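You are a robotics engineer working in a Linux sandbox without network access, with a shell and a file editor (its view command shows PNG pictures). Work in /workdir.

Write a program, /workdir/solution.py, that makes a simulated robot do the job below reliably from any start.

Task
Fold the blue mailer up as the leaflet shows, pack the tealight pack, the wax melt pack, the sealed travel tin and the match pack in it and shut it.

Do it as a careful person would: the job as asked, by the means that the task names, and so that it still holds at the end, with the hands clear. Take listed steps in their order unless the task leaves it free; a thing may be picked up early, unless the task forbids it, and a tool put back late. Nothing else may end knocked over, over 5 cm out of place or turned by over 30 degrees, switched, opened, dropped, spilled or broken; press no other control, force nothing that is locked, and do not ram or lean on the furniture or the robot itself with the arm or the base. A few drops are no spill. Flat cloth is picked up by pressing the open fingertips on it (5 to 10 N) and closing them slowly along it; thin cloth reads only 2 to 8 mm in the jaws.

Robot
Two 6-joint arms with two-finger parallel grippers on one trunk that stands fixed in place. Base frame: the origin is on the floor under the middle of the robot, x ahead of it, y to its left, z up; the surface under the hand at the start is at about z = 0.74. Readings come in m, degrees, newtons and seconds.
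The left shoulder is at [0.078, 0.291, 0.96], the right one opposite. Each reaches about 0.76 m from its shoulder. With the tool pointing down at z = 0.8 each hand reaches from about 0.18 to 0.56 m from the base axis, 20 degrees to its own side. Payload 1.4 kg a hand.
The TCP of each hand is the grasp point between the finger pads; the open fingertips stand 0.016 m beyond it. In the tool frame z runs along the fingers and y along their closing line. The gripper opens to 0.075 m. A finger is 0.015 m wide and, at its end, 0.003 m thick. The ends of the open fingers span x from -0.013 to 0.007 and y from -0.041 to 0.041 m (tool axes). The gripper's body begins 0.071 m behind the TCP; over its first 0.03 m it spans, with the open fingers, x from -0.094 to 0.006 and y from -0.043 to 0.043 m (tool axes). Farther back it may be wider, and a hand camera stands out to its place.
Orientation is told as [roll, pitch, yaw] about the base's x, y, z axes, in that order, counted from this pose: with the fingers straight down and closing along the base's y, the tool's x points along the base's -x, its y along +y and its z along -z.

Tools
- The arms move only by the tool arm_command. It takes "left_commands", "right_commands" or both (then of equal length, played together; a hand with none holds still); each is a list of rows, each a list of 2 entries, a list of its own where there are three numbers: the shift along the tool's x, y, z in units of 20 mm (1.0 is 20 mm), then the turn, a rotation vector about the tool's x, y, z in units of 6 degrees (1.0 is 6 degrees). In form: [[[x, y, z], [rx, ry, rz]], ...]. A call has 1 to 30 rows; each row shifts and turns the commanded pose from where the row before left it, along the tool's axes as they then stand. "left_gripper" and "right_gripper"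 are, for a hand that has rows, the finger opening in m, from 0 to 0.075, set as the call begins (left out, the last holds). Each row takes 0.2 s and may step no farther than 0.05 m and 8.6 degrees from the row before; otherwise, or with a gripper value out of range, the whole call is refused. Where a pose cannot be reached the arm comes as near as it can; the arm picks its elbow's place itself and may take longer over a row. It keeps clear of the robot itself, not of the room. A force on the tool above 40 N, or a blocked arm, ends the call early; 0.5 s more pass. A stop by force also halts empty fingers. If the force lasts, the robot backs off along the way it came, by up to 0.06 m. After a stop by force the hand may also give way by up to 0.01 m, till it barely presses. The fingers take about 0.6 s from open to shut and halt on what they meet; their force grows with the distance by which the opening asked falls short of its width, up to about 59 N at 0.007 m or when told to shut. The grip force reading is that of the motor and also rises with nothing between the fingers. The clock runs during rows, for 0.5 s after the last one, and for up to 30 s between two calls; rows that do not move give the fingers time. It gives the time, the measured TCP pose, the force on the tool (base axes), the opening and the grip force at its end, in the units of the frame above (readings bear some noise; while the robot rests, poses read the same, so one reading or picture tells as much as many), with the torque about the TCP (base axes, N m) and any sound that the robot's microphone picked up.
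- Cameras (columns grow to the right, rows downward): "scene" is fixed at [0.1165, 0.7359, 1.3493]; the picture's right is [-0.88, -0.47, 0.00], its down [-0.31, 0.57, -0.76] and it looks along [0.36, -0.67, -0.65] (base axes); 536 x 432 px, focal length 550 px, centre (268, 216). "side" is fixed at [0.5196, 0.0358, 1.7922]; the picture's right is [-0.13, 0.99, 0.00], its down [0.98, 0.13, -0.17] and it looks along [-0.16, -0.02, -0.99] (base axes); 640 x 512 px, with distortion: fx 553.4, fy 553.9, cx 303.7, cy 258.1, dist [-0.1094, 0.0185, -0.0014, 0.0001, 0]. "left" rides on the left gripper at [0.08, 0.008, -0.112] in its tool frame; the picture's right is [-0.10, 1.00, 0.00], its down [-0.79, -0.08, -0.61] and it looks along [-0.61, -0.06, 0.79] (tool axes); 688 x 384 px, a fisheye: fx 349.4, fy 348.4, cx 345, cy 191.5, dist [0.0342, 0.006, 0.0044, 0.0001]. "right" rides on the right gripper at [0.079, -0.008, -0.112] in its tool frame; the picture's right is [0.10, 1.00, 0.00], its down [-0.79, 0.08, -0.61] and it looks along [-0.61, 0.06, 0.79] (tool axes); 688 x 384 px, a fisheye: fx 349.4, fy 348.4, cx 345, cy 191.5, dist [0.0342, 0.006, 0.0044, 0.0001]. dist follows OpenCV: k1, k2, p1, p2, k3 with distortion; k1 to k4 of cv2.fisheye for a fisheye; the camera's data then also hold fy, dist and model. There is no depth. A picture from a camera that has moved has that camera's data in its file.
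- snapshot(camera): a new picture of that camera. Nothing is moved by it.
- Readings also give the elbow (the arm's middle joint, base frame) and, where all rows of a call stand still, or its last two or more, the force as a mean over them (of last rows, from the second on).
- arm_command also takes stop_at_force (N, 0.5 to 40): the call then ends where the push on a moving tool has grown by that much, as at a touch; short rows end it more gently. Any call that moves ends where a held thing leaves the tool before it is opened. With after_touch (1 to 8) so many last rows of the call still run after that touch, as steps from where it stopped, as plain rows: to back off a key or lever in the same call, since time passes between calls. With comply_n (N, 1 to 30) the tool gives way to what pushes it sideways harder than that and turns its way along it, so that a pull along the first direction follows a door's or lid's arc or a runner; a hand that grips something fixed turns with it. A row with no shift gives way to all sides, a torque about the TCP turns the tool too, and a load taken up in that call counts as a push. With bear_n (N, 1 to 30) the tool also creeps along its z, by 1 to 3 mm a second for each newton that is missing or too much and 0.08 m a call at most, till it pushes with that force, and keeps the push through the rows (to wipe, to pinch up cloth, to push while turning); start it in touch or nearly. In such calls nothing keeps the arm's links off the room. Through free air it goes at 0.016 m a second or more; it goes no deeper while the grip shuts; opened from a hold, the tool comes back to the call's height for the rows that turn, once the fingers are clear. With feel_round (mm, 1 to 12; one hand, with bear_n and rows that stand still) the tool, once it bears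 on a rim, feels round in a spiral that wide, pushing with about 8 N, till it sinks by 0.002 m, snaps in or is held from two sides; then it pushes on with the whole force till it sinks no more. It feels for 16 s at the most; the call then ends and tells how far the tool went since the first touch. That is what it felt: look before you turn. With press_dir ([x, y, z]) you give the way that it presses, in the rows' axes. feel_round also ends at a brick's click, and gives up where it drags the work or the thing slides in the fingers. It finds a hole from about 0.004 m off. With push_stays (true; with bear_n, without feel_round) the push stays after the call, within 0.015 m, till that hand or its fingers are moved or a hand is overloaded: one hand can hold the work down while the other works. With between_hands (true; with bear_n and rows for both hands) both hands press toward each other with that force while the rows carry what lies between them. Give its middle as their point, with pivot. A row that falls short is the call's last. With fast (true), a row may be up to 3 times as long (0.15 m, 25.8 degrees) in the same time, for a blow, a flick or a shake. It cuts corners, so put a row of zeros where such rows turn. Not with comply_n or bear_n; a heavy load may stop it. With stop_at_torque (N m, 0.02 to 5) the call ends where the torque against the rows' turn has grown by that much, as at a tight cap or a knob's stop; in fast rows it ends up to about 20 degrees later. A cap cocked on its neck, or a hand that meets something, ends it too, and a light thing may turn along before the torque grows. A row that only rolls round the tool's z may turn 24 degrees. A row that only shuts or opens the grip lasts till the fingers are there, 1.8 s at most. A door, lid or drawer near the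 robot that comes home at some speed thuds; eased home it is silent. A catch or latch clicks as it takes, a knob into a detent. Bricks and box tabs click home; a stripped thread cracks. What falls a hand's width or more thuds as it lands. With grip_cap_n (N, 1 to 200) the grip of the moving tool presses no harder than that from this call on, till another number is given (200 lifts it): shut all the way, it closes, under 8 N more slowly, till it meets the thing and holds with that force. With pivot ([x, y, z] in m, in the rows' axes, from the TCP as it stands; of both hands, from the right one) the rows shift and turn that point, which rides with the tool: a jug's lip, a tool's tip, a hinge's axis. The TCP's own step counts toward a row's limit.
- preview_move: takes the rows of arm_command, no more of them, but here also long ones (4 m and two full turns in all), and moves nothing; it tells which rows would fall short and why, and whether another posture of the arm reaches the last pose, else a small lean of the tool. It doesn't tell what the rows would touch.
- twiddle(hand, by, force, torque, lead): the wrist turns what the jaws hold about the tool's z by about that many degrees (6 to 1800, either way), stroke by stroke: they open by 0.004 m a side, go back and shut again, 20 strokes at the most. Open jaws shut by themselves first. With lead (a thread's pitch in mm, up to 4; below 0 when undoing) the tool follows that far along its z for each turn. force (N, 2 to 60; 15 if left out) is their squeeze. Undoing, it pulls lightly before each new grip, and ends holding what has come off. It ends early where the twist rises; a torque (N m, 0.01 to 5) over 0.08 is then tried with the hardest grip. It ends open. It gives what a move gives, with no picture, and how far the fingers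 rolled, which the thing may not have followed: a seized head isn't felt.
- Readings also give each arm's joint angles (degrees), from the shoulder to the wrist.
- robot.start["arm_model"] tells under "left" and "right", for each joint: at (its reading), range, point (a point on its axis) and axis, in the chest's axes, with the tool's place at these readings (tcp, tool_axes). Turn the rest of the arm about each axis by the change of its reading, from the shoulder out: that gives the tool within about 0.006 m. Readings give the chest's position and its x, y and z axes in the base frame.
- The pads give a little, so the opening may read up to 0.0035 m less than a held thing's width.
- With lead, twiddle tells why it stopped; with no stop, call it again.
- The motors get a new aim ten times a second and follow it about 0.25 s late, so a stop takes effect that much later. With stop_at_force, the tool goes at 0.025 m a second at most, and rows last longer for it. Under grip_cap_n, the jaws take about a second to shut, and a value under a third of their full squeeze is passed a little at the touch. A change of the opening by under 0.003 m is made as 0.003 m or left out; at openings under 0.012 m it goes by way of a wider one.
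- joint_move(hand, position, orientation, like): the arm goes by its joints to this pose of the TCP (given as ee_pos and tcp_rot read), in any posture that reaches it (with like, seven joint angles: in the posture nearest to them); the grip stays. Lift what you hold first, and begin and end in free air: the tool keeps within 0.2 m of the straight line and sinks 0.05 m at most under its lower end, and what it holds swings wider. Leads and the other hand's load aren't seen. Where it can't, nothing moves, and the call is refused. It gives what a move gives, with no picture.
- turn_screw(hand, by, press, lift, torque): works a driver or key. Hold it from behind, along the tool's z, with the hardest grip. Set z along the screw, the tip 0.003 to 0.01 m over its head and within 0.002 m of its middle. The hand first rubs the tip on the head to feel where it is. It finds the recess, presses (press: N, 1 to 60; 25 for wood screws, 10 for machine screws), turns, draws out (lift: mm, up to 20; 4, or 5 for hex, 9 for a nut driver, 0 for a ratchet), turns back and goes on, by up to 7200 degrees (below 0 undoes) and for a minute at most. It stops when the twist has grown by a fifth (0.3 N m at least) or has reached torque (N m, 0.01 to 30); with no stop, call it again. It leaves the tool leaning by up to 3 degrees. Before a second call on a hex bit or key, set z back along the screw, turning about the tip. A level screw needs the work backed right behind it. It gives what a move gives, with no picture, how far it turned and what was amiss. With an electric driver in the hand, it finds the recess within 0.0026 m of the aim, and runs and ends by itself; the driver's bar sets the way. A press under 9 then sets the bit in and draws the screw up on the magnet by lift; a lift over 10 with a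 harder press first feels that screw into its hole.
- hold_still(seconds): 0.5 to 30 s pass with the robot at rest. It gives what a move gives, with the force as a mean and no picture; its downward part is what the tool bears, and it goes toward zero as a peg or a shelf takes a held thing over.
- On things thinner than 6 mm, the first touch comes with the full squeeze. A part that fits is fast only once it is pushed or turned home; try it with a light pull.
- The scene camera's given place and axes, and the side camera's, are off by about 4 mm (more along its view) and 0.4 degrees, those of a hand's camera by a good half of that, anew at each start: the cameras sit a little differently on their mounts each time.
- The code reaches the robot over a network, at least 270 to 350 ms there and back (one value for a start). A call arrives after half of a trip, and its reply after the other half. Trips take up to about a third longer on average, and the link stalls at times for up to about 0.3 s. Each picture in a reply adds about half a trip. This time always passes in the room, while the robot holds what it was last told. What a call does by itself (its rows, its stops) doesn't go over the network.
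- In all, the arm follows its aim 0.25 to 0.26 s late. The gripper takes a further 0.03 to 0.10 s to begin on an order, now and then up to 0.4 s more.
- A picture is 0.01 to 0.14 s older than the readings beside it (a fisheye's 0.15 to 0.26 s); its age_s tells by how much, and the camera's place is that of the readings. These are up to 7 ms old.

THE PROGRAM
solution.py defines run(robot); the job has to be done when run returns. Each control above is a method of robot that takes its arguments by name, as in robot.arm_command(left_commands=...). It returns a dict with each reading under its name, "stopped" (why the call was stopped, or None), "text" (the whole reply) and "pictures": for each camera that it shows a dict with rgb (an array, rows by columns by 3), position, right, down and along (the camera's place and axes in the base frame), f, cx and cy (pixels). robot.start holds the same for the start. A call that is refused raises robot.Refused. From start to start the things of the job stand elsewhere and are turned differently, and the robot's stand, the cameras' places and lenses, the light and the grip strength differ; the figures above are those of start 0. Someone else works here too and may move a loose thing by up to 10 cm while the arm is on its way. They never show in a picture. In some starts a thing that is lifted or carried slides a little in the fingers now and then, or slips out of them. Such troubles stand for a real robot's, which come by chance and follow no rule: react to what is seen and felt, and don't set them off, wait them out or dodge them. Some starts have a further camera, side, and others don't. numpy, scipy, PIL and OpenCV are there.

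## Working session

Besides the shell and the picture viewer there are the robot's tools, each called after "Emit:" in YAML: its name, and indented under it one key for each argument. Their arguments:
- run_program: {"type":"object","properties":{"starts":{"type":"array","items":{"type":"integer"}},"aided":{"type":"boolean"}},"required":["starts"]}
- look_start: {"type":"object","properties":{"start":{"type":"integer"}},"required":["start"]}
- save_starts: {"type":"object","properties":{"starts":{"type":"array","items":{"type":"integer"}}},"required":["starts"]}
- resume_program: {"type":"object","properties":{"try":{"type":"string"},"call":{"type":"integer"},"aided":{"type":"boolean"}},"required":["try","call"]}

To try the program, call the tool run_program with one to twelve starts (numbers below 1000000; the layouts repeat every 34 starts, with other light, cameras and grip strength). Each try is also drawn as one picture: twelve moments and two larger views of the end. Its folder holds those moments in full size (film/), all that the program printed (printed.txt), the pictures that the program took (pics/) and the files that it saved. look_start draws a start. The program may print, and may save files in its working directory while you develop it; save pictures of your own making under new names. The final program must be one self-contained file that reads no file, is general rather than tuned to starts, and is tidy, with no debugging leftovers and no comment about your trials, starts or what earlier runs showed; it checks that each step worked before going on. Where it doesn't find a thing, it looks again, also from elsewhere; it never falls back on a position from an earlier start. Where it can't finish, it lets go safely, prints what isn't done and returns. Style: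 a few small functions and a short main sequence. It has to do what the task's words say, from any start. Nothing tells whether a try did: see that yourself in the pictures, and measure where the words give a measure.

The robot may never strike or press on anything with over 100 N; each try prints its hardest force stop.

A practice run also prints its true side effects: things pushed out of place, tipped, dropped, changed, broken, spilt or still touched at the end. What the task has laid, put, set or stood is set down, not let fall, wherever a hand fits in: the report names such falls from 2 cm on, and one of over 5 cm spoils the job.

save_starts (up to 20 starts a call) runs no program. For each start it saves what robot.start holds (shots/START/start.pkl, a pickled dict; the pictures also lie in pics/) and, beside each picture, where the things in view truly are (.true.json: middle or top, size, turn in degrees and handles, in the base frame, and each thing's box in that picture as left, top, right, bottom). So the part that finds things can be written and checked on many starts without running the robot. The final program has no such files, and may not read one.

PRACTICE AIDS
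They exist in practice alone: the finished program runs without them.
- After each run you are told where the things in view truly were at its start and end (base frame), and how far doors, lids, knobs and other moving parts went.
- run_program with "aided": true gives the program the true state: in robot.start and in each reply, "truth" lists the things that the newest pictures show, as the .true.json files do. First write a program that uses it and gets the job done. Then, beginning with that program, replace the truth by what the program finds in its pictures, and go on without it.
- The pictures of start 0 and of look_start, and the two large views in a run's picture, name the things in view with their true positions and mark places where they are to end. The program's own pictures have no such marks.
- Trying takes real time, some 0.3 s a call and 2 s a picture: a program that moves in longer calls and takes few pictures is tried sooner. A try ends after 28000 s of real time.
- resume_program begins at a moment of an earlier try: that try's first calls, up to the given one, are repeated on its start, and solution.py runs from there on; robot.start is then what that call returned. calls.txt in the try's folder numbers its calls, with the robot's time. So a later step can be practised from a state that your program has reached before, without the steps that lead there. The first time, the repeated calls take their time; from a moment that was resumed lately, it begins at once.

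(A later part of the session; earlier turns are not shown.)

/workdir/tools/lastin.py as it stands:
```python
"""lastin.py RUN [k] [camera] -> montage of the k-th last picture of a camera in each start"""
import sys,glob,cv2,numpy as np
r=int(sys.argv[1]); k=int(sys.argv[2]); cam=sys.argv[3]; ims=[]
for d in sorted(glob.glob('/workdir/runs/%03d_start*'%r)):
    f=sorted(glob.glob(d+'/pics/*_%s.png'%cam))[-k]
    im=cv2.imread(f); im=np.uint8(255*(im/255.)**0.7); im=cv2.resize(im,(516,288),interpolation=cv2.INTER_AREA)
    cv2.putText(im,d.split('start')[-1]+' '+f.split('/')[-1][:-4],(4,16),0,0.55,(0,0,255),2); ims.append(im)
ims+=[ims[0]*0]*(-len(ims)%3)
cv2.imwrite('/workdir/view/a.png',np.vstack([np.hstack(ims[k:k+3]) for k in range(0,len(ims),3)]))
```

Emit:
run_program:
  starts: [117,118,119,120,121,122,123,124,125,126,127,128]

```text
start 117: the program ran to its end; ended at 904 s after 502 calls; force stops 0; side effects: none; picture: runs/095_start117/film.png
truly, at the start (base frame, m): blue mailer middle [0.332, 0.031, 0.741], turned -70.0 degrees; tealight pack middle [0.26, 0.362, 0.749], turned -40.0 degrees; blue mailer inside top [0.335, 0.033, 0.743], turned -70.0 degrees; wax melt pack middle [0.499, 0.404, 0.749], turned -24.0 degrees; sealed travel tin middle [0.223, -0.194, 0.75], turned 177.0 degrees; match pack middle [0.513, -0.137, 0.748], turned 132.0 degrees; blue mailer right front ear middle [0.289, -0.107, 0.741], turned to -0.0 degrees (shut 90.0, open 0.0); blue mailer right outer wall middle [0.373, -0.084, 0.741], turned to -0.0 degrees (shut 90.0, open 0.0); blue mailer right wall top middle [0.384, -0.115, 0.741], turned to 0.0 degrees (shut 90.0, open 0.0); blue mailer right inner wall middle [0.395, -0.144, 0.741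], turned to 0.0 degrees (shut 90.0, open 0.0); blue mailer front wall middle [0.249, 0.002, 0.741], turned to 0.0 degrees (shut 90.0, open 0.0); blue mailer right back ear middle [0.452, -0.049, 0.741], turned to 0.0 degrees (shut 90.0, open 0.0); blue mailer left wall top middle [0.28, 0.177, 0.741], turned to 0.0 degrees (shut 90.0, open 0.0); blue mailer left outer wall middle [0.29, 0.147, 0.741], turned to -0.0 degrees (shut 90.0, open 0.0); blue mailer left inner wall middle [0.269, 0.207, 0.741], turned to 0.0 degrees (shut 90.0, open 0.0); blue mailer left back ear middle [0.374, 0.17, 0.741], turned to 0.0 degrees (shut 90.0, open 0.0)
truly, at the end (base frame, m): blue votive cup middle [0.29, -0.46, 0.766], turned -90.0 degrees; white votive cup middle [0.39, -0.46, 0.766], turned -90.0 degrees; green votive cup middle [0.29, -0.56, 0.766], turned -90.0 degrees; blue mailer left wall top middle [0.408, 0.095, 0.8], turned to 80.7 degrees (shut 90.0, open 0.0); blue mailer left outer wall middle [0.408, 0.098, 0.771], turned to 89.6 degrees (shut 90.0, open 0.0); blue mailer right wall top middle [0.413, -0.086, 0.8], turned to 80.5 degrees (shut 90.0, open 0.0); red votive cup middle [0.39, -0.56, 0.766], turned -90.0 degrees; blue mailer left inner wall middle [0.408, 0.091, 0.772], turned to 98.5 degrees (shut 90.0, open 0.0); blue mailer right outer wall middle [0.413, -0.089, 0.771], turned to 89.6 degrees (shut 90.0, open 0.0); blue mailer right inner wall middle [0.413, -0.082, 0.772], turned to 98.7 degrees (shut 90.0, open 0.0); blue mailer right lid wing middle [0.412, -0.077, 0.776], turned to 91.4 degrees (shut 90.0, open 0.0); blue mailer front wall middle [0.351, 0.003, 0.77], turned to 89.2 degrees (shut 90.0, open 0.0); blue mailer tuck flap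 middle [0.354, 0.003, 0.769], turned to 88.4 degrees (shut 90.0, open 0.0); blue mailer lid middle [0.411, 0.005, 0.797], turned to 91.1 degrees (shut 90.0, open 0.0); blue mailer back wall middle [0.469, 0.006, 0.771], turned to 91.2 degrees (shut 90.0, open 0.0)
truly, parts that move: blue mailer right front ear turns from 90 (shut) to 0 (open) degrees: -0 at the start, -28.3 to 166.7 on the way, 89.5 at the end; blue mailer right outer wall turns from 90 (shut) to 0 (open) degrees: -0 at the start, -0 to 90.6 on the way, 89.6 at the end; blue mailer right wall top turns from 90 (shut) to 0 (open) degrees: 0 at the start, 0 to 99 on the way, 80.5 at the end; blue mailer right inner wall turns from 90 (shut) to 0 (open) degrees: 0 at the start, 0 to 106.5 on the way, 98.7 at the end; blue mailer front wall turns from 90 (shut) to 0 (open) degrees: 0 at the start, 0 to 147.2 on the way, 89.2 at the end; blue mailer right back ear turns from 90 (shut) to 0 (open) degrees: 0 at the start, -45.3 to 172 on the way, 89.5 at the end; blue mailer left wall top turns from 90 (shut) to 0 (open) degrees: 0 at the start, 0 to 99 on the way, 80.7 at the end; blue mailer left outer wall turns from 90 (shut) to 0 (open) degrees: -0 at the start, -0 to 90.6 on the way, 89.6 at the end

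start 118: the program ran to its end; ended at 909 s after 496 calls; force stops 0; side effects: none; picture: runs/095_start118/film.png
truly, at the start (base frame, m): blue mailer middle [0.334, 0.03, 0.741], turned -164.0 degrees; tealight pack middle [0.5, 0.22, 0.749], turned 154.0 degrees; blue mailer inside top [0.336, 0.026, 0.743], turned -164.0 degrees; wax melt pack middle [0.303, 0.316, 0.749], turned 153.0 degrees; sealed travel tin middle [0.207, -0.175, 0.75], turned 63.0 degrees; match pack middle [0.45, -0.28, 0.748], turned -137.0 degrees; blue mailer right lid wing middle [0.284, -0.167, 0.741], turned to 0.0 degrees (shut 90.0, open 0.0); blue mailer right back ear middle [0.247, -0.085, 0.741], turned to 0.0 degrees (shut 90.0, open 0.0); blue mailer back wall middle [0.359, -0.054, 0.741], turned to -0.0 degrees (shut 90.0, open 0.0); blue mailer lid middle [0.383, -0.137, 0.741], turned to -0.0 degrees (shut 90.0, open 0.0); blue mailer front wall middle [0.31, 0.114, 0.741], turned to 0.0 degrees (shut 90.0, open 0.0); blue mailer left front ear middle [0.422, 0.146, 0.741], turned to -0.0 degrees (shut 90.0, open 0.0); blue mailer tuck flap middle [0.406, -0.217, 0.741], turned to -0.0 degrees (shut 90.0, open 0.0); blue mailer right outer wall middle [0.217, -0.004, 0.741], turned to -0.0 degrees (shut 90.0, open 0.0); blue mailer right wall top middle [0.186, -0.013, 0.741], turned to 0.0 degrees (shut 90.0, open 0.0); blue mailer left lid wing middle [0.483, -0.11, 0.741], turned to 0.0 degrees (shut 90.0, open 0.0)
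truly, at the end (base frame, m): blue votive cup middle [0.29, -0.51, 0.766], turned -90.0 degrees; white votive cup middle [0.39, -0.51, 0.766], turned -90.0 degrees; blue mailer left wall top middle [0.414, 0.1, 0.8], turned to 79.9 degrees (shut 90.0, open 0.0); blue mailer left outer wall middle [0.414, 0.103, 0.771], turned to 89.6 degrees (shut 90.0, open 0.0); blue mailer right wall top middle [0.423, -0.08, 0.8], turned to 80.4 degrees (shut 90.0, open 0.0); blue mailer left inner wall middle [0.414, 0.096, 0.772], turned to 99.2 degrees (shut 90.0, open 0.0); blue mailer right outer wall middle [0.423, -0.084, 0.771], turned to 89.6 degrees (shut 90.0, open 0.0); blue mailer right inner wall middle [0.422, -0.076, 0.772], turned to 98.8 degrees (shut 90.0, open 0.0); blue mailer right lid wing middle [0.422, -0.072, 0.776], turned to 91.5 degrees (shut 90.0, open 0.0); green votive cup middle [0.29, -0.61, 0.766], turned -90.0 degrees; red votive cup middle [0.39, -0.61, 0.766], turned -90.0 degrees; blue mailer front wall middle [0.359, 0.007, 0.77], turned to 89.3 degrees (shut 90.0, open 0.0); blue mailer tuck flap middle [0.362, 0.007, 0.769], turned to 88.3 degrees (shut 90.0, open 0.0); blue mailer lid middle [0.419, 0.01, 0.797], turned to 91.2 degrees (shut 90.0, open 0.0); blue mailer back wall middle [0.477, 0.013, 0.771], turned to 91.1 degrees (shut 90.0, open 0.0)
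truly, parts that move: blue mailer right lid wing turns from 90 (shut) to 0 (open) degrees: 0 at the start, 0 to 172 on the way, 91.5 at the end; blue mailer right back ear turns from 90 (shut) to 0 (open) degrees: 0 at the start, -46.7 to 172 on the way, 89.5 at the end; blue mailer back wall turns from 90 (shut) to 0 (open) degrees: -0 at the start, -0 to 151.5 on the way, 91.1 at the end; blue mailer lid turns from 90 (shut) to 0 (open) degrees: -0 at the start, -15.7 to 91.2 on the way, 91.2 at the end; blue mailer front wall turns from 90 (shut) to 0 (open) degrees: 0 at the start, 0 to 148 on the way, 89.3 at the end; blue mailer left front ear turns from 90 (shut) to 0 (open) degrees: -0 at the start, -31.1 to 166.5 on the way, 89.5 at the end; blue mailer tuck flap turns from 90 (shut) to 0 (open) degrees: -0 at the start, -0 to 123.1 on the way, 88.3 at the end; blue mailer right outer wall turns from 90 (shut) to 0 (open) degrees: -0 at the start, -0 to 90.6 on the way, 89.6 at the end

start 119: the program ran to its end; ended at 965 s after 519 calls; force stops 0; side effects: none; picture: runs/095_start119/film.png
truly, at the start (base frame, m): blue mailer middle [0.467, 0.113, 0.741], turned 143.0 degrees; tealight pack middle [0.328, 0.418, 0.749], turned -115.0 degrees; blue mailer inside top [0.465, 0.11, 0.743], turned 143.0 degrees; wax melt pack middle [0.486, 0.423, 0.749], turned -109.0 degrees; sealed travel tin middle [0.529, -0.127, 0.75], turned 118.0 degrees; match pack middle [0.51, -0.228, 0.748], turned -20.0 degrees; blue mailer tuck flap middle [0.314, -0.093, 0.741], turned to -0.0 degrees (shut 90.0, open 0.0); blue mailer lid middle [0.363, -0.027, 0.741], turned to -0.0 degrees (shut 90.0, open 0.0); blue mailer right front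 ear middle [0.426, 0.252, 0.741], turned to -0.0 degrees (shut 90.0, open 0.0); blue mailer right inner wall middle [0.317, 0.224, 0.741], turned to 0.0 degrees (shut 90.0, open 0.0); blue mailer right wall top middle [0.343, 0.205, 0.741], turned to 0.0 degrees (shut 90.0, open 0.0); blue mailer right lid wing middle [0.279, 0.034, 0.741], turned to 0.0 degrees (shut 90.0, open 0.0); blue mailer left lid wing middle [0.445, -0.09, 0.741], turned to 0.0 degrees (shut 90.0, open 0.0); blue mailer right outer wall middle [0.369, 0.186, 0.741], turned to -0.0 degrees (shut 90.0, open 0.0); blue mailer back wall middle [0.415, 0.042, 0.741], turned to -0.0 degrees (shut 90.0, open 0.0); blue mailer right back ear middle [0.322, 0.113, 0.741], turned to 0.0 degrees (shut 90.0, open 0.0)
truly, at the end (base frame, m): blue votive cup middle [0.39, -0.41, 0.766], turned -90.0 degrees; green votive cup middle [0.39, -0.51, 0.766], turned -90.0 degrees; white votive cup middle [0.49, -0.41, 0.766], turned -90.0 degrees; blue mailer left wall top middle [0.397, 0.095, 0.8], turned to 80.7 degrees (shut 90.0, open 0.0); blue mailer left outer wall middle [0.397, 0.099, 0.771], turned to 89.6 degrees (shut 90.0, open 0.0); blue mailer right wall top middle [0.402, -0.085, 0.8], turned to 81.0 degrees (shut 90.0, open 0.0); blue mailer left inner wall middle [0.397, 0.092, 0.772], turned to 98.5 degrees (shut 90.0, open 0.0); blue mailer left lid wing middle [0.397, 0.086, 0.776], turned to 92.4 degrees (shut 90.0, open 0.0); blue mailer right outer wall middle [0.402, -0.088, 0.771], turned to 89.6 degrees (shut 90.0, open 0.0); blue mailer right inner wall middle [0.402, -0.081, 0.772], turned to 98.2 degrees (shut 90.0, open 0.0); red votive cup middle [0.49, -0.51, 0.766], turned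 -90.0 degrees; blue mailer front wall middle [0.34, 0.004, 0.77], turned to 89.1 degrees (shut 90.0, open 0.0); blue mailer lid middle [0.4, 0.005, 0.797], turned to 91.0 degrees (shut 90.0, open 0.0); blue mailer back wall middle [0.458, 0.007, 0.771], turned to 91.3 degrees (shut 90.0, open 0.0)
truly, parts that move: blue mailer tuck flap turns from 90 (shut) to 0 (open) degrees: -0 at the start, -0 to 130.8 on the way, 88.6 at the end; blue mailer lid turns from 90 (shut) to 0 (open) degrees: -0 at the start, -9.8 to 91 on the way, 91 at the end; blue mailer right front ear turns from 90 (shut) to 0 (open) degrees: -0 at the start, -29.2 to 165.8 on the way, 89.5 at the end; blue mailer right inner wall turns from 90 (shut) to 0 (open) degrees: 0 at the start, 0 to 110.8 on the way, 98.2 at the end; blue mailer right wall top turns from 90 (shut) to 0 (open) degrees: 0 at the start, 0 to 97.9 on the way, 81 at the end; blue mailer right lid wing turns from 90 (shut) to 0 (open) degrees: 0 at the start, 0 to 172 on the way, 91.6 at the end; blue mailer left lid wing turns from 90 (shut) to 0 (open) degrees: 0 at the start, -0.1 to 172 on the way, 92.4 at the end; blue mailer right outer wall turns from 90 (shut) to 0 (open) degrees: -0 at the start, -0 to 90.6 on the way, 89.6 at the end

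start 120: the program ran to its end; ended at 917 s after 494 calls; force stops 0; side effects: none; picture: runs/095_start120/film.png
truly, at the start (base frame, m): blue mailer middle [0.344, 0.045, 0.741], turned 42.0 degrees; tealight pack middle [0.3, 0.426, 0.749], turned 59.0 degrees; blue mailer inside top [0.342, 0.048, 0.743], turned 42.0 degrees; wax melt pack middle [0.381, 0.293, 0.749], turned -101.0 degrees; sealed travel tin middle [0.248, -0.209, 0.75], turned -7.0 degrees; match pack middle [0.459, -0.222, 0.748], turned -156.0 degrees; blue mailer left front ear middle [0.316, -0.097, 0.741], turned to -0.0 degrees (shut 90.0, open 0.0); blue mailer left outer wall middle [0.253, -0.037, 0.741], turned to -0.0 degrees (shut 90.0, open 0.0); blue mailer left wall top middle [0.229, -0.058, 0.741], turned to 0.0 degrees (shut 90.0, open 0.0); blue mailer front wall middle [0.403, -0.02, 0.741], turned to 0.0 degrees (shut 90.0, open 0.0); blue mailer left inner wall middle [0.205, -0.079, 0.741], turned to 0.0 degrees (shut 90.0, open 0.0); blue mailer right lid wing middle [0.304, 0.245, 0.741], turned to 0.0 degrees (shut 90.0, open 0.0); blue mailer left back ear middle [0.2, 0.032, 0.741], turned to 0.0 degrees (shut 90.0, open 0.0); blue mailer right back ear middle [0.373, 0.187, 0.741], turned to 0.0 degrees (shut 90.0, open 0.0); blue mailer lid middle [0.228, 0.175, 0.741], turned to -0.0 degrees (shut 90.0, open 0.0); blue mailer tuck flap middle [0.173, 0.237, 0.741], turned to -0.0 degrees (shut 90.0, open 0.0)
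truly, at the end (base frame, m): blue votive cup middle [0.29, -0.46, 0.766], turned -90.0 degrees; white votive cup middle [0.39, -0.46, 0.766], turned -90.0 degrees; green votive cup middle [0.29, -0.56, 0.766], turned -90.0 degrees; blue mailer left wall top middle [0.409, 0.091, 0.8], turned to 80.0 degrees (shut 90.0, open 0.0); blue mailer right wall top middle [0.417, -0.089, 0.8], turned to 81.4 degrees (shut 90.0, open 0.0); red votive cup middle [0.39, -0.56, 0.766], turned -90.0 degrees; blue mailer left outer wall middle [0.409, 0.095, 0.771], turned to 89.6 degrees (shut 90.0, open 0.0); blue mailer right outer wall middle [0.417, -0.092, 0.771], turned to 89.6 degrees (shut 90.0, open 0.0); blue mailer left inner wall middle [0.409, 0.088, 0.772], turned to 99.2 degrees (shut 90.0, open 0.0); blue mailer right inner wall middle [0.417, -0.085, 0.772], turned to 97.8 degrees (shut 90.0, open 0.0); blue mailer right lid wing middle [0.417, -0.08, 0.776], turned to 91.2 degrees (shut 90.0, open 0.0); blue mailer front wall middle [0.354, -0.001, 0.77], turned to 89.3 degrees (shut 90.0, open 0.0); blue mailer tuck flap middle [0.357, -0.001, 0.769], turned to 88.4 degrees (shut 90.0, open 0.0); blue mailer lid middle [0.413, 0.001, 0.797], turned to 91.2 degrees (shut 90.0, open 0.0); blue mailer back wall middle [0.471, 0.004, 0.771], turned to 91.1 degrees (shut 90.0, open 0.0)
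truly, parts that move: blue mailer left front ear turns from 90 (shut) to 0 (open) degrees: -0 at the start, -24.7 to 166.2 on the way, 89.5 at the end; blue mailer left outer wall turns from 90 (shut) to 0 (open) degrees: -0 at the start, -0 to 90.6 on the way, 89.6 at the end; blue mailer left wall top turns from 90 (shut) to 0 (open) degrees: 0 at the start, 0 to 99 on the way, 80 at the end; blue mailer front wall turns from 90 (shut) to 0 (open) degrees: 0 at the start, 0 to 145.6 on the way, 89.3 at the end; blue mailer left inner wall turns from 90 (shut) to 0 (open) degrees: 0 at the start, 0 to 111 on the way, 99.2 at the end; blue mailer right lid wing turns from 90 (shut) to 0 (open) degrees: 0 at the start, 0 to 172 on the way, 91.2 at the end; blue mailer left back ear turns from 90 (shut) to 0 (open) degrees: 0 at the start, -47.4 to 172 on the way, 89.5 at the end; blue mailer right back ear turns from 90 (shut) to 0 (open) degrees: 0 at the start, -47.4 to 170.5 on the way, 89.5 at the end

start 121: the program ran to its end; ended at 889 s after 493 calls; force stops 0; side effects: none; picture: runs/095_start121/film.png
truly, at the start (base frame, m): blue mailer middle [0.397, 0.087, 0.741], turned -106.0 degrees; tealight pack middle [0.344, 0.455, 0.749], turned -151.0 degrees; blue mailer inside top [0.401, 0.086, 0.743], turned -106.0 degrees; wax melt pack middle [0.518, 0.357, 0.749], turned -31.0 degrees; sealed travel tin middle [0.404, -0.272, 0.75], turned -46.0 degrees; match pack middle [0.581, -0.243, 0.748], turned -83.0 degrees; blue mailer left front ear middle [0.345, 0.222, 0.741], turned to -0.0 degrees (shut 90.0, open 0.0); blue mailer right front ear middle [0.282, -0.001, 0.741], turned to -0.0 degrees (shut 90.0, open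 0.0); blue mailer right inner wall middle [0.346, -0.092, 0.741], turned to 0.0 degrees (shut 90.0, open 0.0); blue mailer right wall top middle [0.355, -0.062, 0.741], turned to 0.0 degrees (shut 90.0, open 0.0); blue mailer right outer wall middle [0.364, -0.031, 0.741], turned to -0.0 degrees (shut 90.0, open 0.0); blue mailer left wall top middle [0.439, 0.236, 0.741], turned to 0.0 degrees (shut 90.0, open 0.0); blue mailer left outer wall middle [0.431, 0.205, 0.741], turned to -0.0 degrees (shut 90.0, open 0.0); blue mailer left inner wall middle [0.448, 0.267, 0.741], turned to 0.0 degrees (shut 90.0, open 0.0); blue mailer front wall middle [0.313, 0.111, 0.741], turned to 0.0 degrees (shut 90.0, open 0.0); blue mailer right back ear middle [0.449, -0.048, 0.741], turned to 0.0 degrees (shut 90.0, open 0.0)
truly, at the end (base frame, m): blue votive cup middle [0.39, -0.41, 0.766], turned -90.0 degrees; green votive cup middle [0.39, -0.51, 0.766], turned -90.0 degrees; white votive cup middle [0.49, -0.41, 0.766], turned -90.0 degrees; blue mailer left wall top middle [0.417, 0.099, 0.8], turned to 80.4 degrees (shut 90.0, open 0.0); blue mailer left outer wall middle [0.417, 0.102, 0.771], turned to 89.6 degrees (shut 90.0, open 0.0); blue mailer left inner wall middle [0.417, 0.095, 0.772], turned to 98.7 degrees (shut 90.0, open 0.0); blue mailer left lid wing middle [0.418, 0.09, 0.776], turned to 93.1 degrees (shut 90.0, open 0.0); blue mailer right wall top middle [0.43, -0.081, 0.8], turned to 80.7 degrees (shut 90.0, open 0.0); red votive cup middle [0.49, -0.51, 0.766], turned -90.0 degrees; blue mailer right outer wall middle [0.431, -0.084, 0.771], turned to 89.6 degrees (shut 90.0, open 0.0); blue mailer right inner wall middle [0.43, -0.077, 0.772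], turned to 98.5 degrees (shut 90.0, open 0.0); blue mailer right lid wing middle [0.43, -0.072, 0.776], turned to 90.9 degrees (shut 90.0, open 0.0); blue mailer front wall middle [0.364, 0.005, 0.77], turned to 89.2 degrees (shut 90.0, open 0.0); blue mailer tuck flap middle [0.367, 0.005, 0.769], turned to 88.5 degrees (shut 90.0, open 0.0); blue mailer lid middle [0.424, 0.009, 0.797], turned to 91.1 degrees (shut 90.0, open 0.0); blue mailer back wall middle [0.482, 0.013, 0.771], turned to 91.2 degrees (shut 90.0, open 0.0)
truly, parts that move: blue mailer left front ear turns from 90 (shut) to 0 (open) degrees: -0 at the start, -27.9 to 166.3 on the way, 89.5 at the end; blue mailer right front ear turns from 90 (shut) to 0 (open) degrees: -0 at the start, -27.9 to 166.1 on the way, 89.5 at the end; blue mailer right inner wall turns from 90 (shut) to 0 (open) degrees: 0 at the start, 0 to 110.6 on the way, 98.5 at the end; blue mailer right wall top turns from 90 (shut) to 0 (open) degrees: 0 at the start, 0 to 98.6 on the way, 80.7 at the end; blue mailer right outer wall turns from 90 (shut) to 0 (open) degrees: -0 at the start, -0 to 90.6 on the way, 89.6 at the end; blue mailer left wall top turns from 90 (shut) to 0 (open) degrees: 0 at the start, 0 to 99 on the way, 80.4 at the end; blue mailer left outer wall turns from 90 (shut) to 0 (open) degrees: -0 at the start, -0 to 90.6 on the way, 89.6 at the end; blue mailer left inner wall turns from 90 (shut) to 0 (open) degrees: 0 at the start, 0 to 111.4 on the way, 98.7 at the end

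start 122: the program ran to its end; ended at 903 s after 502 calls; force stops 0; side effects: none; picture: runs/095_start122/film.png
truly, at the start (base frame, m): blue mailer middle [0.376, -0.058, 0.741], turned -92.0 degrees; tealight pack middle [0.576, 0.241, 0.749], turned 143.0 degrees; blue mailer inside top [0.38, -0.059, 0.743], turned -92.0 degrees; wax melt pack middle [0.363, 0.236, 0.749], turned 89.0 degrees; sealed travel tin middle [0.611, -0.248, 0.75], turned -15.0 degrees; match pack middle [0.514, -0.335, 0.748], turned 168.0 degrees; blue votive cup middle [0.39, -0.61, 0.766], turned -90.0 degrees; blue mailer left front ear middle [0.294, 0.061, 0.741], turned to -0.0 degrees (shut 90.0, open 0.0); green votive cup middle [0.39, -0.71, 0.766], turned -90.0 degrees; white votive cup middle [0.49, -0.61, 0.766], turned -90.0 degrees; blue mailer left wall top middle [0.382, 0.096, 0.741], turned to 0.0 degrees (shut 90.0, open 0.0); blue mailer left outer wall middle [0.381, 0.064, 0.741], turned to -0.0 degrees (shut 90.0, open 0.0); blue mailer left inner wall middle [0.383, 0.128, 0.741], turned to 0.0 degrees (shut 90.0, open 0.0); blue mailer front wall middle [0.289, -0.055, 0.741], turned to 0.0 degrees (shut 90.0, open 0.0); red votive cup middle [0.49, -0.71, 0.766], turned -90.0 degrees; blue mailer left back ear middle [0.467, 0.055, 0.741], turned to 0.0 degrees (shut 90.0, open 0.0)
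truly, at the end (base frame, m): blue mailer left wall top middle [0.407, 0.091, 0.8], turned to 80.2 degrees (shut 90.0, open 0.0); blue mailer left outer wall middle [0.407, 0.094, 0.771], turned to 89.6 degrees (shut 90.0, open 0.0); blue mailer right wall top middle [0.414, -0.09, 0.8], turned to 80.5 degrees (shut 90.0, open 0.0); blue mailer left inner wall middle [0.407, 0.087, 0.772], turned to 99.0 degrees (shut 90.0, open 0.0); blue mailer right outer wall middle [0.414, -0.093, 0.771], turned to 89.6 degrees (shut 90.0, open 0.0); blue mailer right inner wall middle [0.414, -0.086, 0.772], turned to 98.7 degrees (shut 90.0, open 0.0); blue mailer right lid wing middle [0.414, -0.08, 0.776], turned to 92.7 degrees (shut 90.0, open 0.0); blue votive cup middle [0.39, -0.61, 0.766], turned -90.0 degrees; blue mailer front wall middle [0.351, -0.002, 0.77], turned to 89.1 degrees (shut 90.0, open 0.0); blue mailer lid middle [0.411, 0.0, 0.797], turned to 91.0 degrees (shut 90.0, open 0.0); white votive cup middle [0.49, -0.61, 0.766], turned -90.0 degrees; blue mailer back wall middle [0.469, 0.003, 0.771], turned to 91.3 degrees (shut 90.0, open 0.0); green votive cup middle [0.39, -0.71, 0.766], turned -90.0 degrees
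truly, parts that move: blue mailer left front ear turns from 90 (shut) to 0 (open) degrees: -0 at the start, -27.6 to 166.4 on the way, 89.5 at the end; blue mailer left wall top turns from 90 (shut) to 0 (open) degrees: 0 at the start, 0 to 99 on the way, 80.2 at the end; blue mailer left outer wall turns from 90 (shut) to 0 (open) degrees: -0 at the start, -0 to 90.6 on the way, 89.6 at the end; blue mailer left inner wall turns from 90 (shut) to 0 (open) degrees: 0 at the start, 0 to 111.7 on the way, 99 at the end; blue mailer front wall turns from 90 (shut) to 0 (open) degrees: 0 at the start, 0 to 146.6 on the way, 89.1 at the end; blue mailer left back ear turns from 90 (shut) to 0 (open) degrees: 0 at the start, -30.3 to 172 on the way, 89.5 at the end; blue mailer right inner wall turns from 90 (shut) to 0 (open) degrees: 0 at the start, 0 to 111.7 on the way, 98.7 at the end; blue mailer right wall top turns from 90 (shut) to 0 (open) degrees: 0 at the start, 0 to 98.7 on the way, 80.5 at the end

start 123: the program ran to its end; ended at 893 s after 507 calls; force stops 0; side effects: none; picture: runs/095_start123/film.png
truly, at the start (base frame, m): blue mailer middle [0.433, -0.039, 0.741], turned 24.0 degrees; tealight pack middle [0.564, 0.302, 0.749], turned -95.0 degrees; blue mailer inside top [0.432, -0.035, 0.743], turned 24.0 degrees; wax melt pack middle [0.317, 0.356, 0.749], turned 90.0 degrees; sealed travel tin middle [0.384, -0.351, 0.75], turned -119.0 degrees; match pack middle [0.347, -0.261, 0.748], turned 64.0 degrees; blue mailer left wall top middle [0.292, -0.102, 0.741], turned to 0.0 degrees (shut 90.0, open 0.0); blue mailer left outer wall middle [0.321, -0.089, 0.741], turned to -0.0 degrees (shut 90.0, open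 0.0); blue mailer left inner wall middle [0.263, -0.115, 0.741], turned to 0.0 degrees (shut 90.0, open 0.0); blue mailer tuck flap middle [0.329, 0.196, 0.741], turned to -0.0 degrees (shut 90.0, open 0.0); blue mailer left front ear middle [0.362, -0.165, 0.741], turned to -0.0 degrees (shut 90.0, open 0.0); blue mailer lid middle [0.363, 0.121, 0.741], turned to -0.0 degrees (shut 90.0, open 0.0); blue mailer left lid wing middle [0.268, 0.08, 0.741], turned to 0.0 degrees (shut 90.0, open 0.0); blue mailer left back ear middle [0.292, -0.007, 0.741], turned to 0.0 degrees (shut 90.0, open 0.0); blue mailer back wall middle [0.398, 0.042, 0.741], turned to -0.0 degrees (shut 90.0, open 0.0); blue mailer right lid wing middle [0.457, 0.163, 0.741], turned to 0.0 degrees (shut 90.0, open 0.0)
truly, at the end (base frame, m): blue votive cup middle [0.34, -0.51, 0.766], turned -90.0 degrees; blue mailer left wall top middle [0.396, 0.102, 0.8], turned to 80.7 degrees (shut 90.0, open 0.0); blue mailer right wall top middle [0.394, -0.079, 0.8], turned to 80.8 degrees (shut 90.0, open 0.0); blue mailer left outer wall middle [0.396, 0.105, 0.771], turned to 89.6 degrees (shut 90.0, open 0.0); white votive cup middle [0.44, -0.51, 0.766], turned -90.0 degrees; blue mailer left inner wall middle [0.396, 0.098, 0.772], turned to 98.5 degrees (shut 90.0, open 0.0); blue mailer right outer wall middle [0.394, -0.082, 0.771], turned to 89.6 degrees (shut 90.0, open 0.0); blue mailer right inner wall middle [0.394, -0.075, 0.772], turned to 98.4 degrees (shut 90.0, open 0.0); green votive cup middle [0.34, -0.61, 0.766], turned -90.0 degrees; blue mailer front wall middle [0.336, 0.012, 0.77], turned to 89.3 degrees (shut 90.0, open 0.0); blue mailer lid middle [0.396, 0.011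, 0.797], turned to 91.2 degrees (shut 90.0, open 0.0); red votive cup middle [0.44, -0.61, 0.766], turned -90.0 degrees; blue mailer back wall middle [0.454, 0.011, 0.771], turned to 91.1 degrees (shut 90.0, open 0.0)
truly, parts that move: blue mailer left wall top turns from 90 (shut) to 0 (open) degrees: 0 at the start, 0 to 98.4 on the way, 80.7 at the end; blue mailer left outer wall turns from 90 (shut) to 0 (open) degrees: -0 at the start, -0 to 90.6 on the way, 89.6 at the end; blue mailer left inner wall turns from 90 (shut) to 0 (open) degrees: 0 at the start, 0 to 111.3 on the way, 98.5 at the end; blue mailer tuck flap turns from 90 (shut) to 0 (open) degrees: -0 at the start, -0.1 to 123.8 on the way, 88.4 at the end; blue mailer left front ear turns from 90 (shut) to 0 (open) degrees: -0 at the start, -39.8 to 166.7 on the way, 89.5 at the end; blue mailer lid turns from 90 (shut) to 0 (open) degrees: -0 at the start, -14.9 to 91.2 on the way, 91.2 at the end; blue mailer left lid wing turns from 90 (shut) to 0 (open) degrees: 0 at the start, -1.3 to 172 on the way, 91.7 at the end; blue mailer left back ear turns from 90 (shut) to 0 (open) degrees: 0 at the start, -28.1 to 168.3 on the way, 89.5 at the end

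start 124: the program ran to its end; ended at 877 s after 482 calls; force stops 0; side effects: none; picture: runs/095_start124/film.png
truly, at the start (base frame, m): blue mailer middle [0.482, -0.111, 0.741], turned 40.0 degrees; tealight pack middle [0.39, 0.343, 0.749], turned -53.0 degrees; blue mailer inside top [0.479, -0.108, 0.743], turned 40.0 degrees; wax melt pack middle [0.536, 0.276, 0.749], turned 137.0 degrees; sealed travel tin middle [0.385, -0.356, 0.75], turned -143.0 degrees; match pack middle [0.662, -0.305, 0.748], turned 161.0 degrees; blue mailer tuck flap middle [0.316, 0.085, 0.741], turned to -0.0 degrees (shut 90.0, open 0.0); blue mailer lid middle [0.369, 0.022, 0.741], turned to -0.0 degrees (shut 90.0, open 0.0); blue mailer right lid wing middle [0.447, 0.09, 0.741], turned to 0.0 degrees (shut 90.0, open 0.0); blue mailer left back ear middle [0.337, -0.12, 0.741], turned to 0.0 degrees (shut 90.0, open 0.0); blue mailer left lid wing middle [0.289, -0.044, 0.741], turned to 0.0 degrees (shut 90.0, open 0.0); blue mailer left wall top middle [0.364, -0.211, 0.741], turned to 0.0 degrees (shut 90.0, open 0.0); blue mailer left inner wall middle [0.339, -0.232, 0.741], turned to 0.0 degrees (shut 90.0, open 0.0); blue mailer left outer wall middle [0.388, -0.19, 0.741], turned to -0.0 degrees (shut 90.0, open 0.0); blue mailer back wall middle [0.425, -0.044, 0.741], turned to -0.0 degrees (shut 90.0, open 0.0); blue mailer right back ear middle [0.514, 0.03, 0.741], turned to 0.0 degrees (shut 90.0, open 0.0)
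truly, at the end (base frame, m): blue votive cup middle [0.39, -0.51, 0.766], turned -90.0 degrees; blue mailer left wall top middle [0.4, 0.09, 0.8], turned to 80.7 degrees (shut 90.0, open 0.0); blue mailer right wall top middle [0.406, -0.09, 0.8], turned to 80.5 degrees (shut 90.0, open 0.0); blue mailer left outer wall middle [0.399, 0.093, 0.771], turned to 89.6 degrees (shut 90.0, open 0.0); blue mailer right outer wall middle [0.406, -0.094, 0.771], turned to 89.6 degrees (shut 90.0, open 0.0); blue mailer left inner wall middle [0.4, 0.086, 0.772], turned to 98.5 degrees (shut 90.0, open 0.0); blue mailer right inner wall middle [0.406, -0.087, 0.772], turned to 98.7 degrees (shut 90.0, open 0.0); blue mailer right lid wing middle [0.405, -0.081, 0.776], turned to 92.4 degrees (shut 90.0, open 0.0); white votive cup middle [0.49, -0.51, 0.766], turned -90.0 degrees; green votive cup middle [0.39, -0.61, 0.766], turned -90.0 degrees; blue mailer front wall middle [0.343, -0.002, 0.77], turned to 89.1 degrees (shut 90.0, open 0.0); blue mailer lid middle [0.403, 0.0, 0.797], turned to 91.0 degrees (shut 90.0, open 0.0); red votive cup middle [0.49, -0.61, 0.766], turned -90.0 degrees; blue mailer back wall middle [0.461, 0.002, 0.771], turned to 91.3 degrees (shut 90.0, open 0.0)
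truly, parts that move: blue mailer tuck flap turns from 90 (shut) to 0 (open) degrees: -0 at the start, -0 to 127.6 on the way, 88.6 at the end; blue mailer lid turns from 90 (shut) to 0 (open) degrees: -0 at the start, -12.9 to 91 on the way, 91 at the end; blue mailer right lid wing turns from 90 (shut) to 0 (open) degrees: 0 at the start, 0 to 172 on the way, 92.4 at the end; blue mailer left back ear turns from 90 (shut) to 0 (open) degrees: 0 at the start, -31.6 to 166.8 on the way, 89.5 at the end; blue mailer left lid wing turns from 90 (shut) to 0 (open) degrees: 0 at the start, -0.2 to 172 on the way, 91.3 at the end; blue mailer left wall top turns from 90 (shut) to 0 (open) degrees: 0 at the start, 0 to 99 on the way, 80.7 at the end; blue mailer left inner wall turns from 90 (shut) to 0 (open) degrees: 0 at the start, 0 to 111.3 on the way, 98.5 at the end; blue mailer left outer wall turns from 90 (shut) to 0 (open) degrees: -0 at the start, -0 to 90.6 on the way, 89.6 at the end

start 125: the program ran to its end; ended at 893 s after 483 calls; force stops 0; side effects: none; picture: runs/095_start125/film.png
truly, at the start (base frame, m): blue mailer middle [0.432, -0.011, 0.741], turned -21.0 degrees; tealight pack middle [0.401, 0.392, 0.749], turned -154.0 degrees; blue mailer inside top [0.434, -0.007, 0.743], turned -21.0 degrees; wax melt pack middle [0.31, 0.289, 0.749], turned -103.0 degrees; sealed travel tin middle [0.303, -0.325, 0.75], turned -39.0 degrees; match pack middle [0.367, -0.197, 0.748], turned -7.0 degrees; blue mailer left lid wing middle [0.397, 0.19, 0.741], turned to 0.0 degrees (shut 90.0, open 0.0); blue mailer left back ear middle [0.354, 0.111, 0.741], turned to 0.0 degrees (shut 90.0, open 0.0); blue mailer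 front wall middle [0.401, -0.093, 0.741], turned to 0.0 degrees (shut 90.0, open 0.0); blue mailer left front ear middle [0.293, -0.051, 0.741], turned to -0.0 degrees (shut 90.0, open 0.0); blue mailer lid middle [0.494, 0.152, 0.741], turned to -0.0 degrees (shut 90.0, open 0.0); blue mailer left outer wall middle [0.317, 0.032, 0.741], turned to -0.0 degrees (shut 90.0, open 0.0); blue mailer left wall top middle [0.287, 0.044, 0.741], turned to 0.0 degrees (shut 90.0, open 0.0); blue mailer back wall middle [0.463, 0.072, 0.741], turned to -0.0 degrees (shut 90.0, open 0.0); blue mailer left inner wall middle [0.257, 0.055, 0.741], turned to 0.0 degrees (shut 90.0, open 0.0); blue mailer right front ear middle [0.51, -0.133, 0.741], turned to -0.0 degrees (shut 90.0, open 0.0)
truly, at the end (base frame, m): blue mailer middle [0.413, 0.005, 0.741], turned -87.0 degrees; blue votive cup middle [0.34, -0.51, 0.766], turned -90.0 degrees; white votive cup middle [0.44, -0.51, 0.766], turned -90.0 degrees; blue mailer left wall top middle [0.409, 0.095, 0.8], turned to 80.2 degrees (shut 90.0, open 0.0); blue mailer left outer wall middle [0.408, 0.098, 0.771], turned to 89.6 degrees (shut 90.0, open 0.0); blue mailer right wall top middle [0.417, -0.085, 0.8], turned to 80.5 degrees (shut 90.0, open 0.0); blue mailer left inner wall middle [0.409, 0.091, 0.772], turned to 99.0 degrees (shut 90.0, open 0.0); blue mailer right outer wall middle [0.417, -0.089, 0.771], turned to 89.6 degrees (shut 90.0, open 0.0); blue mailer right inner wall middle [0.417, -0.081, 0.772], turned to 98.6 degrees (shut 90.0, open 0.0); green votive cup middle [0.34, -0.61, 0.766], turned -90.0 degrees; red votive cup middle [0.44, -0.61, 0.766], turned -90.0 degrees; blue mailer front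 wall middle [0.354, 0.002, 0.77], turned to 89.2 degrees (shut 90.0, open 0.0); blue mailer lid middle [0.413, 0.005, 0.797], turned to 91.1 degrees (shut 90.0, open 0.0); blue mailer back wall middle [0.471, 0.008, 0.771], turned to 91.2 degrees (shut 90.0, open 0.0)
truly, parts that move: blue mailer left lid wing turns from 90 (shut) to 0 (open) degrees: 0 at the start, -3.6 to 172 on the way, 91.1 at the end; blue mailer left back ear turns from 90 (shut) to 0 (open) degrees: 0 at the start, -48.3 to 172 on the way, 89.5 at the end; blue mailer front wall turns from 90 (shut) to 0 (open) degrees: 0 at the start, 0 to 146.5 on the way, 89.2 at the end; blue mailer left front ear turns from 90 (shut) to 0 (open) degrees: -0 at the start, -27.7 to 166.1 on the way, 89.5 at the end; blue mailer lid turns from 90 (shut) to 0 (open) degrees: -0 at the start, -16.2 to 91.1 on the way, 91.1 at the end; blue mailer left outer wall turns from 90 (shut) to 0 (open) degrees: -0 at the start, -0 to 90.6 on the way, 89.6 at the end; blue mailer left wall top turns from 90 (shut) to 0 (open) degrees: 0 at the start, 0 to 99.1 on the way, 80.2 at the end; blue mailer back wall turns from 90 (shut) to 0 (open) degrees: -0 at the start, -0 to 151.9 on the way, 91.2 at the end

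start 126: the program ran to its end; ended at 878 s after 492 calls; force stops 0; side effects: none; picture: runs/095_start126/film.png
truly, at the start (base frame, m): blue mailer middle [0.361, 0.126, 0.741], turned -79.0 degrees; tealight pack middle [0.409, 0.443, 0.749], turned 90.0 degrees; blue mailer inside top [0.365, 0.127, 0.743], turned -79.0 degrees; wax melt pack middle [0.562, 0.382, 0.749], turned -36.0 degrees; sealed travel tin middle [0.437, -0.213, 0.75], turned -43.0 degrees; match pack middle [0.517, -0.064, 0.748], turned -24.0 degrees; blue mailer left wall top middle [0.332, 0.278, 0.741], turned to 0.0 degrees (shut 90.0, open 0.0); blue mailer left outer wall middle [0.338, 0.247, 0.741], turned to -0.0 degrees (shut 90.0, open 0.0); blue mailer left inner wall middle [0.325, 0.309, 0.741], turned to 0.0 degrees (shut 90.0, open 0.0); blue mailer right front ear middle [0.298, -0.004, 0.741], turned to -0.0 degrees (shut 90.0, open 0.0); blue mailer left back ear middle [0.424, 0.257, 0.741], turned to 0.0 degrees (shut 90.0, open 0.0); blue mailer left front ear middle [0.254, 0.224, 0.741], turned to -0.0 degrees (shut 90.0, open 0.0); blue mailer right wall top middle [0.391, -0.026, 0.741], turned to 0.0 degrees (shut 90.0, open 0.0); blue mailer right outer wall middle [0.385, 0.006, 0.741], turned to -0.0 degrees (shut 90.0, open 0.0); blue mailer right inner wall middle [0.397, -0.057, 0.741], turned to 0.0 degrees (shut 90.0, open 0.0); blue mailer front wall middle [0.275, 0.11, 0.741], turned to 0.0 degrees (shut 90.0, open 0.0)
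truly, at the end (base frame, m): blue mailer middle [0.417, 0.009, 0.741], turned -89.0 degrees; blue votive cup middle [0.39, -0.41, 0.766], turned -90.0 degrees; green votive cup middle [0.39, -0.51, 0.766], turned -90.0 degrees; white votive cup middle [0.49, -0.41, 0.766], turned -90.0 degrees; blue mailer left wall top middle [0.416, 0.099, 0.8], turned to 80.4 degrees (shut 90.0, open 0.0); blue mailer right wall top middle [0.419, -0.082, 0.8], turned to 83.4 degrees (shut 90.0, open 0.0); blue mailer left outer wall middle [0.415, 0.102, 0.771], turned to 89.6 degrees (shut 90.0, open 0.0); blue mailer left inner wall middle [0.416, 0.095, 0.772], turned to 98.8 degrees (shut 90.0, open 0.0); blue mailer right outer wall middle [0.419, -0.085, 0.771], turned to 89.6 degrees (shut 90.0, open 0.0); red votive cup middle [0.49, -0.51, 0.766], turned -90.0 degrees; blue mailer right inner wall middle [0.418, -0.078, 0.772], turned to 95.8 degrees (shut 90.0, open 0.0); blue mailer right lid wing middle [0.418, -0.073, 0.776], turned to 90.8 degrees (shut 90.0, open 0.0); blue mailer front wall middle [0.358, 0.008, 0.77], turned to 89.2 degrees (shut 90.0, open 0.0); blue mailer tuck flap middle [0.361, 0.008, 0.769], turned to 88.5 degrees (shut 90.0, open 0.0); blue mailer lid middle [0.417, 0.009, 0.797], turned to 91.1 degrees (shut 90.0, open 0.0); blue mailer back wall middle [0.475, 0.01, 0.771], turned to 91.2 degrees (shut 90.0, open 0.0)
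truly, parts that move: blue mailer left wall top turns from 90 (shut) to 0 (open) degrees: 0 at the start, 0 to 99.1 on the way, 80.4 at the end; blue mailer left outer wall turns from 90 (shut) to 0 (open) degrees: -0 at the start, -0 to 90.6 on the way, 89.6 at the end; blue mailer left inner wall turns from 90 (shut) to 0 (open) degrees: 0 at the start, 0 to 111.2 on the way, 98.8 at the end; blue mailer right front ear turns from 90 (shut) to 0 (open) degrees: -0 at the start, -30.2 to 166.6 on the way, 89.5 at the end; blue mailer left back ear turns from 90 (shut) to 0 (open) degrees: 0 at the start, -56.3 to 165.8 on the way, 89.5 at the end; blue mailer left front ear turns from 90 (shut) to 0 (open) degrees: -0 at the start, -30.2 to 167 on the way, 89.5 at the end; blue mailer right wall top turns from 90 (shut) to 0 (open) degrees: 0 at the start, 0 to 99 on the way, 83.4 at the end; blue mailer right outer wall turns from 90 (shut) to 0 (open) degrees: -0 at the start, -0 to 90.6 on the way, 89.6 at the end

start 127: the program ran to its end; ended at 970 s after 535 calls; force stops 0; side effects: none; picture: runs/095_start127/film.png
truly, at the start (base frame, m): blue mailer middle [0.457, 0.11, 0.741], turned -88.0 degrees; tealight pack middle [0.566, 0.312, 0.749], turned 149.0 degrees; blue mailer inside top [0.461, 0.11, 0.743], turned -88.0 degrees; wax melt pack middle [0.371, 0.403, 0.749], turned 166.0 degrees; sealed travel tin middle [0.634, -0.186, 0.75], turned -155.0 degrees; match pack middle [0.487, -0.231, 0.748], turned -86.0 degrees; blue votive cup middle [0.44, -0.46, 0.766], turned -90.0 degrees; green votive cup middle [0.44, -0.56, 0.766], turned -90.0 degrees; white votive cup middle [0.54, -0.46, 0.766], turned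 -90.0 degrees; blue mailer left front ear middle [0.366, 0.223, 0.741], turned to -0.0 degrees (shut 90.0, open 0.0); red votive cup middle [0.54, -0.56, 0.766], turned -90.0 degrees; blue mailer left outer wall middle [0.453, 0.232, 0.741], turned to -0.0 degrees (shut 90.0, open 0.0); blue mailer left wall top middle [0.452, 0.265, 0.741], turned to 0.0 degrees (shut 90.0, open 0.0); blue mailer front wall middle [0.369, 0.107, 0.741], turned to 0.0 degrees (shut 90.0, open 0.0); blue mailer left inner wall middle [0.451, 0.297, 0.741], turned to 0.0 degrees (shut 90.0, open 0.0); blue mailer left back ear middle [0.54, 0.229, 0.741], turned to 0.0 degrees (shut 90.0, open 0.0)
truly, at the end (base frame, m): blue votive cup middle [0.44, -0.46, 0.766], turned -90.0 degrees; blue mailer left wall top middle [0.437, 0.106, 0.8], turned to 80.3 degrees (shut 90.0, open 0.0); blue mailer left outer wall middle [0.437, 0.11, 0.771], turned to 89.6 degrees (shut 90.0, open 0.0); blue mailer right wall top middle [0.434, -0.074, 0.8], turned to 81.1 degrees (shut 90.0, open 0.0); blue mailer left inner wall middle [0.437, 0.103, 0.772], turned to 98.9 degrees (shut 90.0, open 0.0); blue mailer right outer wall middle [0.434, -0.077, 0.771], turned to 89.6 degrees (shut 90.0, open 0.0); blue mailer right inner wall middle [0.435, -0.07, 0.772], turned to 98.1 degrees (shut 90.0, open 0.0); blue mailer right lid wing middle [0.435, -0.065, 0.776], turned to 91.4 degrees (shut 90.0, open 0.0); green votive cup middle [0.44, -0.56, 0.766], turned -90.0 degrees; white votive cup middle [0.54, -0.46, 0.766], turned -90.0 degrees; blue mailer front wall middle [0.376, 0.017, 0.77], turned to 89.1 degrees (shut 90.0, open 0.0); blue mailer tuck flap middle [0.379, 0.017, 0.769],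 turned to 88.6 degrees (shut 90.0, open 0.0); blue mailer lid middle [0.436, 0.016, 0.797], turned to 91.0 degrees (shut 90.0, open 0.0); red votive cup middle [0.54, -0.56, 0.766], turned -90.0 degrees; blue mailer back wall middle [0.494, 0.016, 0.771], turned to 91.3 degrees (shut 90.0, open 0.0)
truly, parts that move: blue mailer left front ear turns from 90 (shut) to 0 (open) degrees: -0 at the start, -23.7 to 166.3 on the way, 89.5 at the end; blue mailer left outer wall turns from 90 (shut) to 0 (open) degrees: -0 at the start, -0 to 90.6 on the way, 89.6 at the end; blue mailer left wall top turns from 90 (shut) to 0 (open) degrees: 0 at the start, 0 to 98.7 on the way, 80.3 at the end; blue mailer front wall turns from 90 (shut) to 0 (open) degrees: 0 at the start, 0 to 145.1 on the way, 89.1 at the end; blue mailer left inner wall turns from 90 (shut) to 0 (open) degrees: 0 at the start, 0 to 111 on the way, 98.9 at the end; blue mailer left back ear turns from 90 (shut) to 0 (open) degrees: 0 at the start, -24.3 to 172 on the way, 89.5 at the end; blue mailer right inner wall turns from 90 (shut) to 0 (open) degrees: 0 at the start, 0 to 111 on the way, 98.1 at the end; blue mailer back wall turns from 90 (shut) to 0 (open) degrees: -0 at the start, -0 to 145 on the way, 91.3 at the end

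start 128: the program ran to its end; ended at 981 s after 495 calls; force stops 0; side effects: none; picture: runs/095_start128/film.png
truly, at the start (base frame, m): blue mailer middle [0.469, -0.128, 0.741], turned -142.0 degrees; tealight pack middle [0.427, 0.141, 0.749], turned -77.0 degrees; blue mailer inside top [0.471, -0.131, 0.743], turned -142.0 degrees; wax melt pack middle [0.62, 0.143, 0.749], turned -128.0 degrees; sealed travel tin middle [0.395, -0.505, 0.75], turned -86.0 degrees; match pack middle [0.541, -0.435, 0.748], turned -177.0 degrees; blue mailer right inner wall middle [0.321, -0.242, 0.741], turned to 0.0 degrees (shut 90.0, open 0.0); blue mailer right wall top middle [0.346, -0.223, 0.741], turned to 0.0 degrees (shut 90.0, open 0.0); blue mailer right back ear middle [0.43, -0.267, 0.741], turned to 0.0 degrees (shut 90.0, open 0.0); blue mailer right outer wall middle [0.372, -0.203, 0.741], turned to -0.0 degrees (shut 90.0, open 0.0); blue mailer right lid wing middle [0.494, -0.33, 0.741], turned to 0.0 degrees (shut 90.0, open 0.0); blue mailer right front ear middle [0.324, -0.13, 0.741], turned to -0.0 degrees (shut 90.0, open 0.0); blue mailer back wall middle [0.523, -0.198, 0.741], turned to -0.0 degrees (shut 90.0, open 0.0); blue mailer lid middle [0.575, -0.266, 0.741], turned to -0.0 degrees (shut 90.0, open 0.0); blue mailer front wall middle [0.415, -0.059, 0.741], turned to 0.0 degrees (shut 90.0, open 0.0); blue mailer tuck flap middle [0.626, -0.332, 0.741], turned to -0.0 degrees (shut 90.0, open 0.0)
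truly, at the end (base frame, m): blue mailer middle [0.425, 0.002, 0.741], turned -90.0 degrees; tealight pack middle [0.315, 0.303, 0.749], turned 0.0 degrees; blue mailer inside top [0.429, 0.002, 0.743], turned -90.0 degrees; wax melt pack middle [0.429, 0.305, 0.749], turned -179.0 degrees; sealed travel tin middle [0.395, -0.505, 0.75], turned -86.0 degrees; match pack middle [0.541, -0.435, 0.748], turned -177.0 degrees; blue mailer left inner wall middle [0.424, 0.188, 0.743], turned to 1.1 degrees (shut 90.0, open 0.0); blue mailer right wall top middle [0.426, -0.127, 0.791], turned to 39.6 degrees (shut 90.0, open 0.0); blue mailer left wall top middle [0.425, 0.156, 0.742], turned to 1.0 degrees (shut 90.0, open 0.0); blue mailer right inner wall middle [0.426, -0.1, 0.803], turned to 70.0 degrees (shut 90.0, open 0.0); blue mailer left front ear middle [0.389, 0.089, 0.771], turned to 96.1 degrees (shut 90.0, open 0.0); blue mailer right front ear middle [0.391, -0.089, 0.771], turned to 89.1 degrees (shut 90.0, open 0.0); blue mailer left lid wing middle [0.487, 0.105, 0.858], turned to 0.0 degrees (shut 90.0, open 0.0); blue mailer right outer wall middle [0.426, -0.11, 0.764], turned to 51.9 degrees (shut 90.0, open 0.0); blue mailer left outer wall middle [0.425, 0.124, 0.742], turned to 0.5 degrees (shut 90.0, open 0.0); blue mailer right lid wing middle [0.488, -0.101, 0.858], turned to 1.1 degrees (shut 90.0, open 0.0)
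truly, parts that move: blue mailer right inner wall turns from 90 (shut) to 0 (open) degrees: 0 at the start, 0 to 117.7 on the way, 70 at the end; blue mailer right wall top turns from 90 (shut) to 0 (open) degrees: 0 at the start, 0 to 74.2 on the way, 39.6 at the end; blue mailer right back ear turns from 90 (shut) to 0 (open) degrees: 0 at the start, -45.1 to 172 on the way, 89.6 at the end; blue mailer right outer wall turns from 90 (shut) to 0 (open) degrees: -0 at the start, -0 to 90.7 on the way, 51.9 at the end; blue mailer right lid wing turns from 90 (shut) to 0 (open) degrees: 0 at the start, 0 to 3.8 on the way, 1.1 at the end; blue mailer right front ear turns from 90 (shut) to 0 (open) degrees: -0 at the start, -25.5 to 167.1 on the way, 89.1 at the end; blue mailer back wall turns from 90 (shut) to 0 (open) degrees: -0 at the start, -0 to 151.1 on the way, 88 at the end; blue mailer lid turns from 90 (shut) to 0 (open) degrees: -0 at the start, -15.6 to 43.9 on the way, 0.6 at the end
Stopped: a side wall does not click home. Not done: fold sides, pack items, fold flaps, shut lid.
```

```bash
cd /workdir
for d in runs/095_start*; do echo $d $(grep -c joint_move $d/calls.txt) $(cat $d/printed.txt | cut -c1-80); done; python3 tools/lastin.py 095 2 left
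```

```text
runs/095_start117 0
runs/095_start118 0
runs/095_start119 0
runs/095_start120 0
runs/095_start121 0
runs/095_start122 0
runs/095_start123 0
runs/095_start124 0
runs/095_start125 0
runs/095_start126 0
runs/095_start127 0
runs/095_start128 8 Stopped: a side wall does not click home. Not done: fold sides, pack items, fold
```

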